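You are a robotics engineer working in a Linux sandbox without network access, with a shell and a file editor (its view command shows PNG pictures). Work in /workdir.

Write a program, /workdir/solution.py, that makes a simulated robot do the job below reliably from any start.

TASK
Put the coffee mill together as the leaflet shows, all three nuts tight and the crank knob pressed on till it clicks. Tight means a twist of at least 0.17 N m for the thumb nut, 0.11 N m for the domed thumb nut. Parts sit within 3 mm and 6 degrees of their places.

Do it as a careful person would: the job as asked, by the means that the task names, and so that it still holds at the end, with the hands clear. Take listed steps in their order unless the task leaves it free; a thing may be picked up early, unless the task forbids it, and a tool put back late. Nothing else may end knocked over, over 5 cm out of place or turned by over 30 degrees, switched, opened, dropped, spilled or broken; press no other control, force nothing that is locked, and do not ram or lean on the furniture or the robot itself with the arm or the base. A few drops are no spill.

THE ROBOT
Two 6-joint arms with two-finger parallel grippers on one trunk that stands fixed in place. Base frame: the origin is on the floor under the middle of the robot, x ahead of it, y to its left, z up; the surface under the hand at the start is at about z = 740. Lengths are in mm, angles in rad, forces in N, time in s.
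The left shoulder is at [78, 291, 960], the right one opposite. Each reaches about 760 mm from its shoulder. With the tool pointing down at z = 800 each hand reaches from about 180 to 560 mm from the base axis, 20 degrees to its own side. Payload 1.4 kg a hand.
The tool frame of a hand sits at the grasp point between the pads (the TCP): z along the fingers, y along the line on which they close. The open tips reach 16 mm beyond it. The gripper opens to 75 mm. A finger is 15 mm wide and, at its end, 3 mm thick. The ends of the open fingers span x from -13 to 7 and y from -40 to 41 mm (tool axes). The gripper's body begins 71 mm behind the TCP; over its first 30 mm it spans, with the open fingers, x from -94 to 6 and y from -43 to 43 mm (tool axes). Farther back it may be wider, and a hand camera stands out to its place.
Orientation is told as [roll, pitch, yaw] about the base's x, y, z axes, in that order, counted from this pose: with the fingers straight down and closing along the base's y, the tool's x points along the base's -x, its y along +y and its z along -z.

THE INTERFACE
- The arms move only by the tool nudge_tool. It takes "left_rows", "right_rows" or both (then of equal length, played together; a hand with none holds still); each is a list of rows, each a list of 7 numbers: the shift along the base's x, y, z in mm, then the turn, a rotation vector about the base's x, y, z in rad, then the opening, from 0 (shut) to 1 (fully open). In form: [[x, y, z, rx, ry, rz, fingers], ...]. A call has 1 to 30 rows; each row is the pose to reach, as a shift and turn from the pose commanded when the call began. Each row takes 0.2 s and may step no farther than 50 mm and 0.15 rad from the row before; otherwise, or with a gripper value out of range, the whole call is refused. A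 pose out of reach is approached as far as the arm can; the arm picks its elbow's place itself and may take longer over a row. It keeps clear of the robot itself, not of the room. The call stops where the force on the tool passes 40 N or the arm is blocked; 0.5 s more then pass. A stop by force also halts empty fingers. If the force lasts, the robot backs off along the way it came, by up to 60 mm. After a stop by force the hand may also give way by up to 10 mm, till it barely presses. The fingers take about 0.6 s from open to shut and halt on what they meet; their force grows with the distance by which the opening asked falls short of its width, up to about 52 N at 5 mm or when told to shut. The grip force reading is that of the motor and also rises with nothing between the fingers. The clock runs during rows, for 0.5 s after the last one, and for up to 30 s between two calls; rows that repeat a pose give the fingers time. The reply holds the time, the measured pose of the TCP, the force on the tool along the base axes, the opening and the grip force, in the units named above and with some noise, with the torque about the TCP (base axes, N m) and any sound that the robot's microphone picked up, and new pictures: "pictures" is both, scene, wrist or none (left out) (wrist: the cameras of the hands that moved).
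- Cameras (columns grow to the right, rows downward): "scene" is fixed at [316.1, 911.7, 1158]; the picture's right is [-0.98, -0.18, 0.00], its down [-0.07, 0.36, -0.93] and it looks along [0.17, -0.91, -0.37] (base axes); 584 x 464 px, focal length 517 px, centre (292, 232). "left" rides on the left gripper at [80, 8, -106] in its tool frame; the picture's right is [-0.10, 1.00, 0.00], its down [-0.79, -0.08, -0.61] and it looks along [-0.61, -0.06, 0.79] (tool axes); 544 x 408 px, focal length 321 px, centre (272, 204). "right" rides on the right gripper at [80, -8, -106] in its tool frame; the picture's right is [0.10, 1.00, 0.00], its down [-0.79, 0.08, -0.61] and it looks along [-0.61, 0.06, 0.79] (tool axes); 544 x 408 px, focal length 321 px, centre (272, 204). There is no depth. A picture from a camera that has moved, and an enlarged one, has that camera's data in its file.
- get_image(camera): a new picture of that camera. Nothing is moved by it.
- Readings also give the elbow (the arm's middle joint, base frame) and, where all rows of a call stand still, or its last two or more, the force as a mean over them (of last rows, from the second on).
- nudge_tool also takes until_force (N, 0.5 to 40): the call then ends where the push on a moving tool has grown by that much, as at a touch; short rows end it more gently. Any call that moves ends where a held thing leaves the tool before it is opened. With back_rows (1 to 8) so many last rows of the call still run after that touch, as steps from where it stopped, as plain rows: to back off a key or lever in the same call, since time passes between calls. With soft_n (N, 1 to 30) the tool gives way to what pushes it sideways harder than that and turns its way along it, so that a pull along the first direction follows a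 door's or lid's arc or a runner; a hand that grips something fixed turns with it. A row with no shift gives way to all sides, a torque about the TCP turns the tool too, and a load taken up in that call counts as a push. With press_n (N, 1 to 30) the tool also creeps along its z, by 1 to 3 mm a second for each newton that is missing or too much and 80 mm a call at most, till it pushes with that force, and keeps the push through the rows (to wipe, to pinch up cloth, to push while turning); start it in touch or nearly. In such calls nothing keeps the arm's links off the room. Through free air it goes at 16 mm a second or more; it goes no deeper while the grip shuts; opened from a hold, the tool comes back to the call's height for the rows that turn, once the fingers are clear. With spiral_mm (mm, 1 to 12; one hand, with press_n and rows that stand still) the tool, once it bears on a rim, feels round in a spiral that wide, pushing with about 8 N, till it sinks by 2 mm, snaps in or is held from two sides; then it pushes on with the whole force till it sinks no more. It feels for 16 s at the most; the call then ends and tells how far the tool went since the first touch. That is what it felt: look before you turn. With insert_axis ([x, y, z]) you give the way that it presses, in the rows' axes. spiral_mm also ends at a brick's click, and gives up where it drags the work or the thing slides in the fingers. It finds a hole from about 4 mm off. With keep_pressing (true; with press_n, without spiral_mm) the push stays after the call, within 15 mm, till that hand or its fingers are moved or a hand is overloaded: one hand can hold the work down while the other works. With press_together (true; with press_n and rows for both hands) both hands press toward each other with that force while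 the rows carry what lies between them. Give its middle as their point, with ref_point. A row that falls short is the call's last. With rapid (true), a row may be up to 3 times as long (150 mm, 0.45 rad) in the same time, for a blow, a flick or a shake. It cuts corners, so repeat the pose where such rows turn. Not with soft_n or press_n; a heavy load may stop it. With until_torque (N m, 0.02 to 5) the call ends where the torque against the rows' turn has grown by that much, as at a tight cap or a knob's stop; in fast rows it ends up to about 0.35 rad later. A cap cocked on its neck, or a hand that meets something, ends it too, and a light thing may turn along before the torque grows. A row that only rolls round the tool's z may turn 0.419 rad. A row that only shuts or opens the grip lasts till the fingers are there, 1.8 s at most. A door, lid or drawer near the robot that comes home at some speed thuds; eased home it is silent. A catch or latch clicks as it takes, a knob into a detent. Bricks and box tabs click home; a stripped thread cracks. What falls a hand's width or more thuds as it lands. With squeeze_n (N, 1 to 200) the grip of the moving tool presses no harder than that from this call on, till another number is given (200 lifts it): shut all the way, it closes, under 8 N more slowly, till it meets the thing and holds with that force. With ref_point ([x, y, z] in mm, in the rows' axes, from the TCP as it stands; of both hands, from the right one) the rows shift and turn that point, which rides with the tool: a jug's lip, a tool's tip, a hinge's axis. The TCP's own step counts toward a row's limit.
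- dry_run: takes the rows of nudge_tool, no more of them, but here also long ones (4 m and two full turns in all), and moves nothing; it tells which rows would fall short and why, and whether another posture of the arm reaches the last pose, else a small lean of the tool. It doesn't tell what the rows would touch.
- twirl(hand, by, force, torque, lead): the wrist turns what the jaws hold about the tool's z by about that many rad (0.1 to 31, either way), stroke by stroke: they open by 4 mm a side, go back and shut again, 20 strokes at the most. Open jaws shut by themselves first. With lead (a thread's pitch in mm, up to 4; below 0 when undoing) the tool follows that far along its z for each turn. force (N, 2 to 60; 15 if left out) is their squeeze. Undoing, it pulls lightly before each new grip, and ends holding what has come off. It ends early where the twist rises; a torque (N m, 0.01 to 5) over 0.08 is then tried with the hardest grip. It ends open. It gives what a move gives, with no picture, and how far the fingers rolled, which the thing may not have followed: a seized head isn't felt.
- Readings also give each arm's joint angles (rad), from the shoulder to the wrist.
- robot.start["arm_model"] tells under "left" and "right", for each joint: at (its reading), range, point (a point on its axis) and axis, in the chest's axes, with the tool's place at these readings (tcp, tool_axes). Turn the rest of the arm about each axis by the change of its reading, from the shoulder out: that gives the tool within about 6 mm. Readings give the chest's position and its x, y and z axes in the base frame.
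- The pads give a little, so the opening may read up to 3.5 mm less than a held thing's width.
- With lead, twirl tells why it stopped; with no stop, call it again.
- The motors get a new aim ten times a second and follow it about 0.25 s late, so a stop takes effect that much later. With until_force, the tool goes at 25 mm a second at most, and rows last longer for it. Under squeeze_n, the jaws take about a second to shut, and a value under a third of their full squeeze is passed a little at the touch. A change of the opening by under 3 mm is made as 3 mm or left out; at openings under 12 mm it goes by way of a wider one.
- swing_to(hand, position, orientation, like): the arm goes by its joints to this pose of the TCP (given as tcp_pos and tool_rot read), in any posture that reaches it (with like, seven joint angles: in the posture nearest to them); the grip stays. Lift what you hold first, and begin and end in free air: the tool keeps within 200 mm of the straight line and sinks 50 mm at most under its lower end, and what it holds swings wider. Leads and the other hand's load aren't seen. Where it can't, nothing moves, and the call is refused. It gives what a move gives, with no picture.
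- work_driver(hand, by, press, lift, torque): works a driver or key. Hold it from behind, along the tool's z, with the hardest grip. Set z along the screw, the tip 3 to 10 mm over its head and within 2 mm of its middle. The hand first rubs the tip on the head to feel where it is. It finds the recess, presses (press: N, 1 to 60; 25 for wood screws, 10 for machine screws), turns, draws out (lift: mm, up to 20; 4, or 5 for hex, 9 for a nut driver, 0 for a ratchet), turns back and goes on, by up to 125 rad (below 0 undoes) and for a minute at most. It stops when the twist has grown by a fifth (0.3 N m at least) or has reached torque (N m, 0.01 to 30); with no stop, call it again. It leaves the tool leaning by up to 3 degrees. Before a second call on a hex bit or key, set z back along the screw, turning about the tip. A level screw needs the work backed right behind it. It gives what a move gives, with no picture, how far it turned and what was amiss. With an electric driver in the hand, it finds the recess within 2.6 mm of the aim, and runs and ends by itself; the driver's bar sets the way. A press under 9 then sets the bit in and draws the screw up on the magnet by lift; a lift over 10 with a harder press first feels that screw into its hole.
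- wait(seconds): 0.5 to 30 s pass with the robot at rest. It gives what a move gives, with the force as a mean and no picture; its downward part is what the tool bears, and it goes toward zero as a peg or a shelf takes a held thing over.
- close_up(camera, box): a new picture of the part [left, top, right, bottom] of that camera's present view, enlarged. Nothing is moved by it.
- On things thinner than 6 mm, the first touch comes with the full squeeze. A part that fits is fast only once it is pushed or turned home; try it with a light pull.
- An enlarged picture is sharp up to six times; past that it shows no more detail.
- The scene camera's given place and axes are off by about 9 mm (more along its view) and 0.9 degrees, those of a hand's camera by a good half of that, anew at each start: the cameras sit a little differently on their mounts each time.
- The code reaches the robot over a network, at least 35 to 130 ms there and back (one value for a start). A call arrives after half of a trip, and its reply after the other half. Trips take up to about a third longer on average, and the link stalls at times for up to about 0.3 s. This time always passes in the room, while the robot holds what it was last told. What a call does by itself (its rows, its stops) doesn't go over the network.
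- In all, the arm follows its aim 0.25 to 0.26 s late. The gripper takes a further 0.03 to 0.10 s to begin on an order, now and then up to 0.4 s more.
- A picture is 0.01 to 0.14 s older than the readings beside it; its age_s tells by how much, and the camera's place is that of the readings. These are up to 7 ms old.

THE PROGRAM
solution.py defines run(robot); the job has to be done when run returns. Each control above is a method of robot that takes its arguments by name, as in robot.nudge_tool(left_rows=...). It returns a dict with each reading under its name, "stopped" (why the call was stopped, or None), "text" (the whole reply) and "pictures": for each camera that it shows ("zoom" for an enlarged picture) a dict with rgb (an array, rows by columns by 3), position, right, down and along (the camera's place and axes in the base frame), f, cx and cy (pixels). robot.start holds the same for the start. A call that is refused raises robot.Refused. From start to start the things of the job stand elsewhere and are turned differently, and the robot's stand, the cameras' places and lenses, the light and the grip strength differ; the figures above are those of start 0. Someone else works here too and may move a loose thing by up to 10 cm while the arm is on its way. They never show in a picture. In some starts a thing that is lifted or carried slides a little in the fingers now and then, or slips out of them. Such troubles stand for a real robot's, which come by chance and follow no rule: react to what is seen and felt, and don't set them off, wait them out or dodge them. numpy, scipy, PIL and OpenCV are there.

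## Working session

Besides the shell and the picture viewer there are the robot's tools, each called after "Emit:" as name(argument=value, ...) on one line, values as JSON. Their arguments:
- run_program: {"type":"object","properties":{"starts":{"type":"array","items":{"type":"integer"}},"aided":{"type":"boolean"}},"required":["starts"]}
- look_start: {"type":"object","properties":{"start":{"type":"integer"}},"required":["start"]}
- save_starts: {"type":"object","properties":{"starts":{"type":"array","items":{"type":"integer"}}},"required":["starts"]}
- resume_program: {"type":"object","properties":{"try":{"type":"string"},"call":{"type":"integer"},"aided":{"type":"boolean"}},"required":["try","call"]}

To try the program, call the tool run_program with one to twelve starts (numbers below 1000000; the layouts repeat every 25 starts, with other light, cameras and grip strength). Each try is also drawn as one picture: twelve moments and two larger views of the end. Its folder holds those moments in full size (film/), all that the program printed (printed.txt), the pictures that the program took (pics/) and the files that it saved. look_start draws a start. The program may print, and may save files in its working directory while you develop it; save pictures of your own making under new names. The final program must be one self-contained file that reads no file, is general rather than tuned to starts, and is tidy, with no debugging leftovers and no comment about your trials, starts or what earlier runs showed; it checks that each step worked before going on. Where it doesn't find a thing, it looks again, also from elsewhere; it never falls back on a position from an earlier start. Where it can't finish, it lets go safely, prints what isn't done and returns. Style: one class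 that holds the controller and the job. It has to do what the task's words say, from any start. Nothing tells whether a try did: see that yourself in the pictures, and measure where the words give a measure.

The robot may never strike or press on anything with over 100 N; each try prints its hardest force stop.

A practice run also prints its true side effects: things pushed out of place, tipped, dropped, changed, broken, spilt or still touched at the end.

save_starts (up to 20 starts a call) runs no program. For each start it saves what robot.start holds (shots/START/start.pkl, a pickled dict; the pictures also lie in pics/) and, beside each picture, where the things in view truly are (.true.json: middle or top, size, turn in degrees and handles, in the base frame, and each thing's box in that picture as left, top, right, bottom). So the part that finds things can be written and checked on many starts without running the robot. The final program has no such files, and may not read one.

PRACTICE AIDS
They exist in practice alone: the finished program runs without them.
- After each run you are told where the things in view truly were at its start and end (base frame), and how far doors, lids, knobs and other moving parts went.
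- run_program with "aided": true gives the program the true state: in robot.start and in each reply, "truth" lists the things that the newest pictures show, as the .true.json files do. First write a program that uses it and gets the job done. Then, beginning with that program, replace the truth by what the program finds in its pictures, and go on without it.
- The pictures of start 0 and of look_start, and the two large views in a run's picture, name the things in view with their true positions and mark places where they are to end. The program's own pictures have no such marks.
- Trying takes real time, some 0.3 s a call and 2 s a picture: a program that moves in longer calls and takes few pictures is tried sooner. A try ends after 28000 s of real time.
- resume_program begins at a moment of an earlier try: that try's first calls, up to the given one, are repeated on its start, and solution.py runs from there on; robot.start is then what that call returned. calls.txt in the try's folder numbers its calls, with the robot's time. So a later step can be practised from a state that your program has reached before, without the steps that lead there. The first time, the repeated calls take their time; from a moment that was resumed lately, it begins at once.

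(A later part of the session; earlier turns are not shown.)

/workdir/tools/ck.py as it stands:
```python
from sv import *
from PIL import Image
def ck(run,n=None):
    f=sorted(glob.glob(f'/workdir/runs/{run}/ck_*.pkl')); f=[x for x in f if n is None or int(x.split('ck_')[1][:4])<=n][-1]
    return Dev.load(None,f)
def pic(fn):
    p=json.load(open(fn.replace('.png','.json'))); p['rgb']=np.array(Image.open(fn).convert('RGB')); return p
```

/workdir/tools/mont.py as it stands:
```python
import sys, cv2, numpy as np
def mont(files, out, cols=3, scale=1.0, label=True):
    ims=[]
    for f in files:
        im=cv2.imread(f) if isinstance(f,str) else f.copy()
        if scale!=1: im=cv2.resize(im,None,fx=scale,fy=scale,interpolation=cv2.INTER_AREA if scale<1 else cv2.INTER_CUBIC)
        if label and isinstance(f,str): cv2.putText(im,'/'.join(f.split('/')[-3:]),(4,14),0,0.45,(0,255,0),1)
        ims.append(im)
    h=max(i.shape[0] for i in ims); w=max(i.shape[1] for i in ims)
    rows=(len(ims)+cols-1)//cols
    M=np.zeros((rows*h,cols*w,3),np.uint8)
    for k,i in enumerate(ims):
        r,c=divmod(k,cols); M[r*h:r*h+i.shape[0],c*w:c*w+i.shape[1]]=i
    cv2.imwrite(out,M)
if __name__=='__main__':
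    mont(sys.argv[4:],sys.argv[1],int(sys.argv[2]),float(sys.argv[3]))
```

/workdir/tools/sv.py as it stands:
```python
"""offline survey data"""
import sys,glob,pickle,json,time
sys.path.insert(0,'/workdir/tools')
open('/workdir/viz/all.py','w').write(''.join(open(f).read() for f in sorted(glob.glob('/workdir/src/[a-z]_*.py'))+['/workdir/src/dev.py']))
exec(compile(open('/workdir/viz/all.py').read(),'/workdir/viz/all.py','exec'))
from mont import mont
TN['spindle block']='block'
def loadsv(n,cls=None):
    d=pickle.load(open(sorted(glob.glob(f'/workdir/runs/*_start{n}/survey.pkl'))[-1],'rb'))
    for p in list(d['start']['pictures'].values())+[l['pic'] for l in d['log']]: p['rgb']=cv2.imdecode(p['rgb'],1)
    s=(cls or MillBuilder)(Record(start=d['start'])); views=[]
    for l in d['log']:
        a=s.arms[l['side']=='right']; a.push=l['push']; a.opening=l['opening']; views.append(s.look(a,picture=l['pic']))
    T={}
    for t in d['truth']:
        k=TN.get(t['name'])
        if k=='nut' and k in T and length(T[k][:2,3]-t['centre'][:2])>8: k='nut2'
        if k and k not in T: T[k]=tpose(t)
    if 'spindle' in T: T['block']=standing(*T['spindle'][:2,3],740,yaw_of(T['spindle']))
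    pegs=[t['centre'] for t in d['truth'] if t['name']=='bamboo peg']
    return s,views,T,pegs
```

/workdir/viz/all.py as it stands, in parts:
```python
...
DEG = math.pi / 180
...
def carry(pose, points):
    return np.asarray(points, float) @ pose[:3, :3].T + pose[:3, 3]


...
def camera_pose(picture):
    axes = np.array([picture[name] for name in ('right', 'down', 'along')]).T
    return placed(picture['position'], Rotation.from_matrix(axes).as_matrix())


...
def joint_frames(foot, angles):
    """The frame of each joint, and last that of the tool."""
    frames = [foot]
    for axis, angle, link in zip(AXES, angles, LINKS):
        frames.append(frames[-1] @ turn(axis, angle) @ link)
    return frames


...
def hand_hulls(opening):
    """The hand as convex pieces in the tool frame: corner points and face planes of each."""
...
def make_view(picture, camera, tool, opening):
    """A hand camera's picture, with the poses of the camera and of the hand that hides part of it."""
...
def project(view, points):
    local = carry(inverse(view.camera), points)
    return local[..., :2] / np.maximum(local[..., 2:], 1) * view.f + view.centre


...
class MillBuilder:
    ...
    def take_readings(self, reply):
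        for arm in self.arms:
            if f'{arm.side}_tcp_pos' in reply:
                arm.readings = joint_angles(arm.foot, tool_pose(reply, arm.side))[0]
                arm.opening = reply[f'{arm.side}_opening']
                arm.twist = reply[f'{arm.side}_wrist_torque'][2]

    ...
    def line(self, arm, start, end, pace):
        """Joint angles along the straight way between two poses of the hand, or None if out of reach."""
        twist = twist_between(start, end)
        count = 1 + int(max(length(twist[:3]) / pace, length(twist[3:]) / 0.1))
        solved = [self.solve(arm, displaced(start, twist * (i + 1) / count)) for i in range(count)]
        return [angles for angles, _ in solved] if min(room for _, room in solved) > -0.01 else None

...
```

```bash
cd /workdir; awk '/^\[218 /{f=1} f' runs/051_start151/log.txt | grep -v "weigh\|held (" | head -32 | cut -c1-170; echo ...; awk '/===== bush/{f=1} f' runs/051_start151/log.txt | grep -v "weigh\|held (\|  at \[" | head -75 | cut -c1-170; ls runs/051_start150/v06[01]* runs/051_start151/v02[01]*
```

```text
[218 439s]  see r spindle 0.46/143 d [15.5 -6.1  6.2  0.   0.1  0. ] (700.3,-129.9,754.2 y-101.1 t0.1,-0.0) T@0(686,-120,748 y-110 t6)
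[220 443s]  arrive 8 [ -8.1  -4.  -14.9]
[221 444s]  arrive 2 [-8.1 -4.9 -9.6]
[222 445s]  arrive 2 [-8.2 -4.8 -6.6]
[223 447s]  arrive 4 [ 3.9 -1.2 -9.6]
[224 448s]  arrive 5 [ 0.2 -2.6 -7.2]
[225 449s]  arrive 2 [-1.6 -2.4 -4.3]
[226 450s]  arrive 2 [-2.6 -2.6 -3.6]
[227 452s]  arrive 3 [ 4.2 -0.1 -6.6]
[228 453s]  arrive 5 [ 1.  -1.5 -3.3]
[229 454s]  arrive 2 [-0.5 -1.7 -2.6]
[230 455s]  arrive 2 [-0.6 -1.8 -2.4]
[231 457s]  grip r {'squeeze_n': 8} 0.0 (690,-138,819 y19 p47)
[232 458s]  grip r {'squeeze_n': 200} 0.0 (690,-138,819 y19 p47)
[233 459s] SETBACK spindle the fingers missed the spindle < finish_part fit fetch pick
[235 462s] pick right spindle (694,-129,833 y-11 p56)
[238 465s]  see r spindle 0.43/258 d [-0.9 -1.1 -1.1 -1.   0.1  0.1] (699.4,-131.0,753.0 y-100.9 t0.3,0.9) T@0(704,-149,748 y-110 t0)
[238 465s] SETBACK spindle the spindle is not where it was < finish_part fit fetch pick locate
[238 465s] search ['spindle']
[238 465s] pick right spindle (679,-123,828 y-11 p52)
[240 467s]  review block 0.40/233 (684.8,-123.8,740.0 y-101.1 t0.0,0.0) T@240
[241 467s]  see r spindle 0.39/146 d [ -3.4 -18.1   1.2   0.4  -0.1  -0.1] (681.5,-141.9,749.2 y-101.2 t-0.1,-0.4) T@0(704,-149,748 y-110 t0)
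[241 467s] SETBACK spindle the spindle is not where it was < finish_part fit fetch pick locate
[241 467s] search ['spindle']
[241 467s] pick right spindle (680,-124,828 y4 p48)
[243 469s]  review block 0.42/235 (684.8,-123.8,740.0 y-101.1 t0.0,0.0) T@243
[244 469s]  see r spindle 0.62/195 d [  9.1 -32.5   7.2  -0.3   0.2  -0. ] (694.0,-156.3,755.2 y-101.1 t0.2,0.3) T@0(704,-149,748 y-110 t0)
[246 473s]  arrive 6 [ 3.  -3.3  2. ]
[247 475s]  grip r {'squeeze_n': 8} 0.0 (687,-157,831 y4 p47)
[248 476s]  grip r {'squeeze_n': 200} 0.0 (687,-157,831 y4 p47)
[249 477s] SETBACK spindle the fingers missed the spindle < finish_part fit fetch pick
[251 480s] pick right spindle (689,-158,836 y19 p48)
...
[570 1046s] ===== bush cpu 243
[570 1046s] relay bush
[570 1046s]  pick right bush (532,-194,759 y-0 p13)
[573 1061s]   review block 0.15/75 (684.8,-123.8,740.0 y-101.1 t0.0,0.0) T@573
[573 1061s] SETBACK bush something has been moved < finish_part fit fetch relay pick review
[573 1061s] search ['block']
[585 1088s]  find block 156/148  (707.5,-155.3,740.0 y-101.7 t0.0,0.0) T@585
[585 1088s] pick right bush (530,-194,760 y-0 p35)
[588 1093s]   see r bush 0.99/246 d [-1.5 -1.5  2.3  0.  -0.2  0. ] (532.2,-195.1,742.3 y0.0 t-0.2,-0.0) T@0(531,-187,740 y178 t0)
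[588 1093s]  sight_stance -> (532.2,-195.1,742.3 y0.0 t-0.2,-0.0) lean 0
[590 1097s]  arrive 6 [ 0.3 -4.3  0.1]
[591 1100s]  grip r {'squeeze_n': 8} 17.5 (529,-194,762 y-0 p35)
[592 1101s]  grip r {'squeeze_n': 200} 16.7 (529,-194,762 y-0 p35)
[595 1103s]  see r bush* 0.94/290 d [-2.2  1.4  0.6  0.2 -1.3 -0. ] (531.8,-195.1,789.9 y-0.2 t-1.9,-0.5) T@0(533,-188,785 y177 t1)
[597 1108s] see r bush* 0.87/288 d [-0.2 -0.2 -0.2 -3.   3.5 -0. ] (370.2,123.1,954.0 y30.3 t3.8,3.6) T@0(365,129,949 y-152 t2)
[598 1108s] see r case 0.68/775 d [ 3.4  0.1  1.7  0.5  0.1 -1. ] (377.9,117.9,743.5 y-118.2 t0.1,0.3) T@0(372,122,740 y-116 t0)
[599 1108s] see r spindle 0.82/582 d [-0.6  0.5  0.2  0.4  0.3  0.6] (377.5,118.7,803.6 y-120.7 t0.4,-0.1) T@0(372,123,800 y-122 t1)
[600 1112s] lower 
[609 1130s] lower -> True
[609 1130s] threaded -> True
[609 1130s] let_go (376,117,908 y29 p38)
[612 1134s] confirm 
[613 1134s]   see r case 0.71/733 d [-1.1  2.6 -2.2  0.6 -0.5  1.1] (376.8,120.6,741.2 y-117.0 t-0.3,-0.4) T@0(372,122,740 y-116 t0)
[614 1134s]   see r spindle 0.85/677 d [-2.1 -1.   1.6  0.1  0.2 -4.2] (374.4,119.2,802.8 y-123.8 t-0.2,-0.4) T@0(372,122,800 y-122 t0)
[615 1134s]   see r bush 1.00/264 d [-2.  -1.3  1.9  0.   0.2  0. ] (374.0,118.3,889.1 y-123.8 t-0.1,-0.4) T@0(372,122,886 y-146 t0)
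[615 1134s]  rise -> 0.3
[615 1134s] ===== wheel cpu 254
[615 1134s] relay wheel
[615 1134s]  pick right wheel (456,-175,759 y15 p13)
[618 1145s]   see r wheel 0.91/405 d [-1.5 -1.1  2.   0.3 -0.1  0. ] (456.1,-175.4,742.0 y0.0 t-0.1,-0.3) T@0(456,-169,740 y76 t0)
[620 1149s]   arrive 7 [-0.6  0.6 -0.3]
[621 1152s]   grip r {'squeeze_n': 8} 35.6 (454,-176,760 y15 p13)
[622 1153s]   grip r {'squeeze_n': 200} 34.9 (454,-176,760 y15 p13)
[625 1156s]   see r wheel* 0.97/380 d [-0.3 -0.1 -0.4  0.3 -0.7 -0. ] (454.9,-175.0,785.6 y0.1 t-0.5,-0.4) T@0(454,-169,783 y76 t0)
[625 1156s]  set_down (298.0,12.0,740.0 y135.0 t0.0,0.0)
[627 1162s]   see r wheel* 0.95/379 d [-0.1  0.1 -0.1  0.  -0.1  0. ] (294.2,12.1,780.1 y134.7 t0.1,0.5) T@0(291,15,778 y-149 t1)
[629 1166s]   let_go (300,12,760 y150 p12)
[631 1168s]    !! nudge_tool None ['heard: thud']
[633 1170s]   see r wheel 0.23/386 d [-11.2   7.9   0.1  -0.1  -0.1  -0. ] (286.8,19.9,740.1 y135.0 t-0.2,0.1) T@0(224,17,0 y-31 t180)
[633 1170s] SETBACK wheel the wheel is not where it was < finish_part fit fetch relay set_down locate
[633 1170s] search ['wheel']
[645 1205s]  find wheel 68 LOST (338.0,-36.0,740.0 y0.0 t0.0,0.0) T@0(224,17,0 y-31 t180)
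[658 1236s]  find wheel 82/73 LOST (344.0,-44.0,740.0 y0.0 t0.0,0.0) T@0(224,17,0 y-31 t180)
[658 1236s] pick left wheel (342,-43,759 y-30 p13)
[662 1247s]  see l wheel 0.16/186 d [13.5 -2.9  0.4 -0.   0.  -0. ] (357.5,-46.9,740.4 y-0.0 t0.0,0.0) T@0(224,17,0 y-31 t180)
[662 1247s] SETBACK wheel the wheel is not where it was < finish_part fit fetch pick locate
[662 1247s] search ['wheel']
[675 1280s]  find wheel 65/65/51 LOST (288.0,324.0,740.0 y0.0 t0.0,0.0) T@0(224,17,0 y-31 t180)
[686 1308s]  find wheel 63 LOST (344.0,-44.0,740.0 y0.0 t0.0,0.0) T@0(224,17,0 y-31 t180)
[686 1308s] pick left wheel (343,-42,759 y-60 p13)
[689 1313s]  see l wheel 0.45/140 d [  9.4 -13.6   0.9  -0.1   0.   -0. ] (353.4,-57.6,740.9 y-0.0 t0.0,0.1) T@0(224,17,0 y-31 t180)
[689 1313s] SETBACK wheel the wheel is not where it was < finish_part fit fetch pick locate
[689 1313s] search ['wheel']
[702 1348s]  find wheel 58 LOST (282.0,332.0,740.0 y0.0 t0.0,0.0) T@0(224,17,0 y-31 t180)
[713 1377s]  find wheel 86/64 LOST (354.0,276.0,740.0 y0.0 t0.0,0.0) T@0(224,17,0 y-31 t180)
[713 1377s] pick left wheel (352,275,759 y15 p13)
[716 1382s]  see l wheel 0.21/318 d [ 3.1 -2.4  0.6 -0.  -0.1  0. ] (357.1,273.6,740.6 y0.0 t-0.1,0.0) T@0(224,17,0 y-31 t180)
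[716 1382s] SETBACK wheel the wheel is not where it was < finish_part fit fetch pick locate
[716 1382s] search ['wheel']
[726 1406s]  find wheel 77/47/38 LOST (352.0,276.0,740.0 y0.0 t0.0,0.0) T@0(224,17,0 y-31 t180)
[739 1440s]  find wheel 78/75/68 LOST (352.0,276.0,740.0 y0.0 t0.0,0.0) T@0(224,17,0 y-31 t180)
[739 1440s] pick left wheel (350,277,759 y-30 p13)
[743 1449s]  see l wheel 0.24/221 d [ 5.9  3.2  0.1 -0.  -0.  -0. ] (357.9,279.2,740.1 y-0.0 t-0.0,0.0) T@0(224,17,0 y-31 t180)
[743 1449s] SETBACK wheel the wheel is not where it was < finish_part fit fetch pick locate
[743 1449s] search ['wheel']
[753 1472s]  find wheel 58/19/12 LOST (338.0,-36.0,740.0 y0.0 t0.0,0.0) T@0(224,17,0 y-31 t180)
[766 1504s]  find wheel 56/55/17 LOST (344.0,-44.0,740.0 y0.0 t0.0,0.0) T@0(224,17,0 y-31 t180)
[766 1504s] pick left wheel (343,-43,759 y-45 p13)
[770 1515s]  see l wheel 0.63/84 d [ 15.  -10.    1.2  -0.   -0.    0. ] (359.0,-54.0,741.2 y0.0 t-0.0,0.0) T@0(224,17,0 y-31 t180)
[772 1519s]  arrive 7 [ 3.4  2.4 -0.1]
[773 1521s]  grip l {'squeeze_n': 8} 27.7 (357,-53,758 y-45 p13)
[774 1522s]  grip l {'squeeze_n': 200} 26.5 (357,-53,758 y-45 p13)
[775 1523s] SETBACK wheel the fingers missed the wheel < finish_part fit fetch pick
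[777 1526s] pick left wheel (357,-53,760 y-30 p13)
[779 1529s]  review wheel 0.42/31 (359.0,-54.0,741.2 y0.0 t-0.0,0.0) T@0(224,17,0 y-31 t180)
runs/051_start150/v0601_case.jpg
runs/051_start150/v0602_spindle.jpg
runs/051_start150/v0603_crank.jpg
runs/051_start150/v0607_washer.jpg
runs/051_start150/v0617_washer.jpg
runs/051_start151/v0205_case.jpg
runs/051_start151/v0206_ring.jpg
runs/051_start151/v0208_review_block.jpg
runs/051_start151/v0209_spindle.jpg
runs/051_start151/v0211_review_block.jpg
runs/051_start151/v0212_spindle.jpg
runs/051_start151/v0215_spindle.jpg
runs/051_start151/v0218_spindle.jpg
```

```bash
cd /workdir; awk '/===== knob/{f=1} f' runs/051_start170/log.txt | grep -v "weigh\|held (" | head -22 | cut -c1-170; grep -n "knob" runs/051_start170/log.txt | head -20 | cut -c1-150; echo; awk '/===== crank/{f=1} f' runs/051_start170/log.txt | grep -v "weigh\|held (" | head -30 | cut -c1-230
```

```text
[864 1593s] ===== knob cpu 274
[864 1593s] relay knob
[864 1593s]  pick right knob (213,-197,770 y30 p20)
[868 1626s]    see r knob 0.72/205 d [ 0.  -1.1  2.6 -0.1 -0.3 -0. ] (207.8,-200.9,742.6 y-0.0 t-0.3,0.1) T@0(206,-207,740 y108 t0)
[868 1626s]   sight_stance -> (208.8,-201.8,744.2 y-0.0 t-3.4,1.9) lean 4
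[870 1631s]   arrive 7 [ 3.1  0.3 -0.6]
[871 1633s]   grip r {'squeeze_n': 8} 29.2 (211,-200,774 y30 p20)
[872 1634s]   grip r {'squeeze_n': 200} 28.6 (211,-200,774 y30 p20)
[875 1636s]   see r knob* 0.86/249 d [-2.1 -1.1 -1.5 -3.1  3.3 -0. ] (212.3,-201.2,788.2 y-0.4 t2.6,2.6) T@0(212,-207,784 y107 t1)
[875 1636s]  set_down (238.0,-60.0,740.0 y-30.0 t0.0,0.0)
[877 1639s]   see r knob* 0.85/254 d [-0.2  0.5 -0.   1.3  0.7  0. ] (240.8,-59.5,779.7 y-29.8 t0.3,-1.5) T@0(248,-68,776 y78 t5)
[878 1641s]   !! nudge_tool None ['the right forearm leant on something, up to 11 N']
[879 1644s]   !! nudge_tool None ['the right forearm leant on something, up to 17 N']
[879 1644s]   let_go (259,-51,785 y-1 p12)
[880 1644s]    !! nudge_tool None ['the right forearm leant on something, up to 18 N']
[881 1645s]    !! nudge_tool None ['the right forearm leant on something, up to 18 N']
[882 1648s]    !! nudge_tool None ['the right forearm leant on something, up to 17 N']
[883 1648s]    see r knob 0.00/214 d [ 4.4  1.2  0.1 -0.   0.  -0. ] (242.3,-58.8,740.1 y-30.0 t0.0,0.0) T@0(322,-36,738 y148 t174)
[883 1648s]   sight_stance -> False
[883 1648s] SETBACK knob the knob is not where it was < finish_part fit fetch relay set_down locate
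[883 1648s] search ['knob']
[893 1676s]  find knob 139  (314.0,-22.0,740.0 y0.0 t0.0,0.0) T@0(322,-36,738 y148 t174)
9:[24 60s] find knob 159  (208.0,-202.0,740.0 y0.0 t0.0,0.0) T@0(206,-207,740 y108 t0)
678:[864 1593s] ===== knob cpu 274
679:[864 1593s] relay knob
680:[864 1593s]  pick right knob (213,-197,770 y30 p20)
681:[868 1626s]    see r knob 0.72/205 d [ 0.  -1.1  2.6 -0.1 -0.3 -0. ] (207.8,-200.9,742.6 y-0.0 t-0.3,0.1) T@0(206,-207,740 y108 t0)
686:[874 1636s]   weigh knob 0.1 miss [ 6.  -1.6  4.4  4.  -1.8  0.7] perN [ 0.  -2.  -0.7  3.3  0.4 -0.1]
687:[875 1636s]   see r knob* 0.86/249 d [-2.1 -1.1 -1.5 -3.1  3.3 -0. ] (212.3,-201.2,788.2 y-0.4 t2.6,2.6) T@0(212,-207,784 y107 t1)
690:[877 1639s]   see r knob* 0.85/254 d [-0.2  0.5 -0.   1.3  0.7  0. ] (240.8,-59.5,779.7 y-29.8 t0.3,-1.5) T@0(248,-68,776 y78 t5)
698:[883 1648s]    see r knob 0.00/214 d [ 4.4  1.2  0.1 -0.   0.  -0. ] (242.3,-58.8,740.1 y-30.0 t0.0,0.0) T@0(322,-36,738 y148 t174)
700:[883 1648s] SETBACK knob the knob is not where it was < finish_part fit fetch relay set_down locate
701:[883 1648s] search ['knob']
702:[893 1676s]  find knob 139  (314.0,-22.0,740.0 y0.0 t0.0,0.0) T@0(322,-36,738 y148 t174)
703:[893 1676s] pick right knob (312,-26,771 y60 p44)
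704:[896 1681s]   see r knob 0.46/230 d [-0.3 -6.7 -2.   0.  -0.2 -0. ] (313.7,-28.7,738.0 y-0.0 t-0.2,-0.0) T@0(322,-36,738 y148 t174)
706:[896 1681s] SETBACK knob the knob has tipped < finish_part fit fetch pick locate
707:[896 1681s] turn_up knob (315.5,-24.3,773.9 y-142.0 t1.7,-4.9) lean 175
708:[896 1681s] turn_up knob (315.5,-24.3,773.9 y-142.0 t1.7,-4.9) lean 175
709:[896 1681s] turn_up knob (315.5,-24.3,773.9 y-142.0 t1.7,-4.9) lean 175
710:[896 1681s] turn_up knob (315.5,-24.3,773.9 y-142.0 t1.7,-4.9) lean 175
711:[896 1681s] turn_up knob (315.5,-24.3,773.9 y-142.0 t1.7,-4.9) lean 175

[605 1125s] ===== crank cpu 199
[605 1125s] pick left crank (222,233,758 y91 p0)
[609 1136s]  see l crank 0.80/477 d [-8.5  1.9  1.5  1.9  0.8 -0.2] (213.1,233.7,741.5 y91.2 t0.8,-1.9) T@0(241,263,740 y89 t0)
[612 1141s]  arrive 6 [ 4.6 -0.4 -2.4]
[613 1142s]  arrive 2 [ 4.8  0.1 -2.2]
[614 1143s]  arrive 2 [ 4.9  0.3 -1.7]
[615 1144s]  arrive 4 [ -5.9   2.1 -12.4]
[616 1146s]  !! nudge_tool stopped in row 5 (left hand): the force on the tool passed its limit at 40 N (the readings are from after the stop); the commanded pose is now the measured one ['stopped in row 5 (left hand): the force o
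[616 1146s] SETBACK crank stopped in row 5 (left hand): the force on the tool passed its limit at 40 N (the readings are from after the stop); the commanded pose is now the measured one < finish_part fit fetch pick arrive arrive g
[618 1149s] pick left crank (213,234,760 y91 p2)
[621 1150s]  see l crank 0.83/469 d [ 1.4 -0.3  2.5 -0.8 -0.5  0.9] (214.5,233.5,744.0 y92.1 t0.4,-1.1) T@0(241,263,740 y90 t0)
[624 1154s]  arrive 6 [ 3.9 -1.4 -0.3]
[625 1156s]  arrive 4 [ -6.5   0.6 -14.9]
[626 1157s]  arrive 5 [ 1.1 -0.4 -0.3]
[627 1160s]  grip l {'squeeze_n': 8} 21.4 (213,235,762 y92 p0)
[628 1161s]  grip l {'squeeze_n': 200} 20.7 (213,234,762 y92 p0)
[631 1164s]  see l crank* 0.77/476 d [-1.  -1.6  2.5 -3.3 -1.3  1. ] (215.8,233.3,791.2 y93.9 t-2.1,3.2) T@0(240,265,786 y91 t1)
[634 1173s] see l crank* 0.83/449 d [-0.2 -0.  -1.2  3.2  0.4 -0.4] (366.9,83.1,950.8 y-85.0 t0.9,-4.0) T@0(378,24,940 y-88 t5)
[635 1173s] see l case 0.71/1718 d [ 2.2 -2.1  4.8 -1.1 -0.4 -0.4] (367.5,82.6,742.7 y-86.0 t0.2,0.4) T@0(377,68,740 y-89 t0)
[636 1173s] see l spindle 0.92/850 d [ 0.4  1.8  1.7  1.1 -0.2  0.1] (368.1,84.8,804.4 y-85.3 t-0.0,-0.6) T@0(377,67,800 y-88 t0)
[636 1173s] slide_on [0. 1. 0.] (367,79,965 y-86 p5)
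[639 1181s]  at [ 1.8 -3.6 -1.5]
[640 1182s]  at [ 0.5 -3.3 -4.4]
[641 1183s]  at [-1.2 -3.2 -7.8]
[642 1185s]  at [-1.3  1.  -7. ]
[644 1189s]  at [ -0.   -0.8 -12.7]
[644 1189s] slide_on -> True
[644 1189s] lower 
[645 1190s]  at [-1.3 -0.5  3.5]
[646 1192s]  at [-0.5 -0.9 -1.6]
```

```bash
cd /workdir; grep -l "leant" runs/0[45]*/log.txt | head -20; grep -h "leant" runs/0[45]*/log.txt | cut -c1-120 | awk '{$1="";$2="";print}' | sort | uniq -c | sort -rn | head; sed -n '877,880p' runs/051_start170/calls.txt | cut -c1-200; ls runs/051_start170/film; python tools/mont.py viz/m.png 3 0.8 runs/051_start170/v0877_knob.jpg runs/051_start170/film/$(ls runs/051_start170/film | tail -3 | head -1) runs/051_start150/v0607_washer.jpg runs/051_start150/v0617_washer.jpg runs/051_start151/v0209_spindle.jpg runs/051_start151/v0208_review_block.jpg
```

```text
runs/051_start170/log.txt
      2   !! nudge_tool None ['the right forearm leant on something, up to 18 N']
      2   !! nudge_tool None ['the right forearm leant on something, up to 17 N']
      1   !! nudge_tool None ['the right forearm leant on something, up to 11 N']
877 1639.2 s close_up
878 1640.9 s nudge_tool
879 1643.6 s nudge_tool
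880 1644.4 s nudge_tool
00_0s.png
01_53s.png
02_120s.png
03_206s.png
04_300s.png
05_418s.png
06_584s.png
07_799s.png
08_1039s.png
09_1278s.png
10_1494s.png
11_1700s.png
```

View /workdir/viz/m.png

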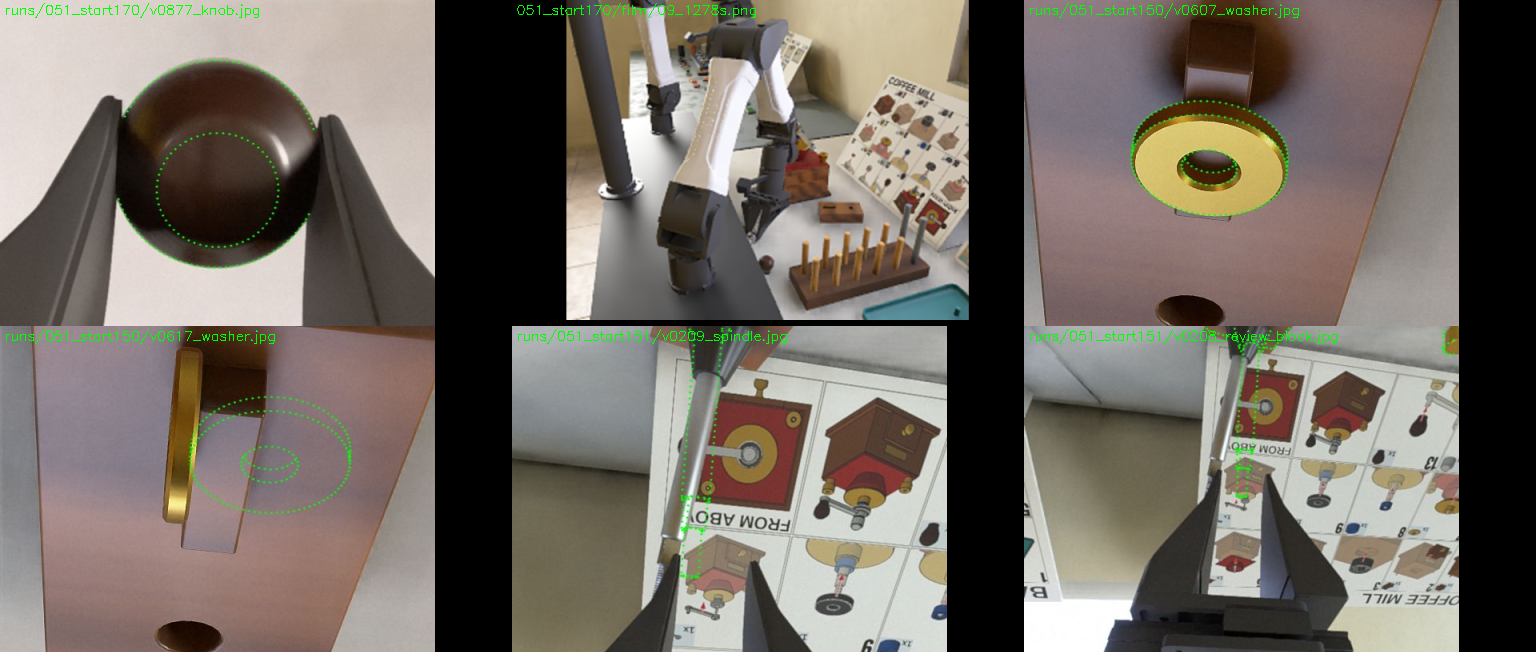

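```bash
cd /workdir/tools; cat > x5.py <<'EOF'
from ck import *
fs=[]
for n,side in ((150,0),(153,0),(170,0),(156,1)):
    s,views,T,pegs=loadsv(n); s.take_readings(s.robot.start); a=s.arms[side]
    p=s.robot.start['pictures']['scene']; v=make_view(p,camera_pose(p),np.eye(4),0)
    fr=joint_frames(a.foot,a.readings); c=project(v,fr[5][:3,3]); K=6; w=55
    o=(c-w).astype(int); im=cv2.warpAffine(p['rgb'][...,::-1],np.float32([[K,0,-K*o[0]],[0,K,-K*o[1]]]),(2*w*K,2*w*K),flags=cv2.INTER_CUBIC)
    im=(255*(im/255.)**.55).astype(np.uint8)
    def L(F,a,b,col):
        q=(project(v,carry(F,[a,b]))-o)*K; cv2.line(im,tuple(q[0].astype(int)),tuple(q[1].astype(int)),col,1)
    for x in (-80,-40,0,40,80): L(fr[5],(x,0,-5),(x,0,5),(0,0,255))
    L(fr[5],(-80,0,0),(100,0,0),(0,0,255)); L(fr[5],(0,0,74),(0,0,-166),(255,0,0)); L(fr[3],(0,-50,0),(0,50,0),(0,255,0))
    for h in hand_hulls(75)[-2:]:
        for a_,b_ in itertools.combinations(h.corners,2):
            if (a_!=b_).sum()==1: L(fr[6],a_,b_,(0,255,255))
    cv2.imwrite(f'/workdir/viz/s{n}.jpg',im); fs.append(f'/workdir/viz/s{n}.jpg'); print(a.readings/DEG)
os.system('python /workdir/tools/mont.py /workdir/viz/m.png 4 0.65 '+' '.join(fs))
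EOF
python x5.py
```

```text
[-27.8  10.2  -5.2  -5.2  -0.1  27.1]
[-11.4   6.6   4.  -10.9  -0.5  10.9]
[-44.   16.3  -8.2  -8.9   0.3  43.3]
[ 22.9   3.2  -0.4  -2.8   0.6 -22.6]
```

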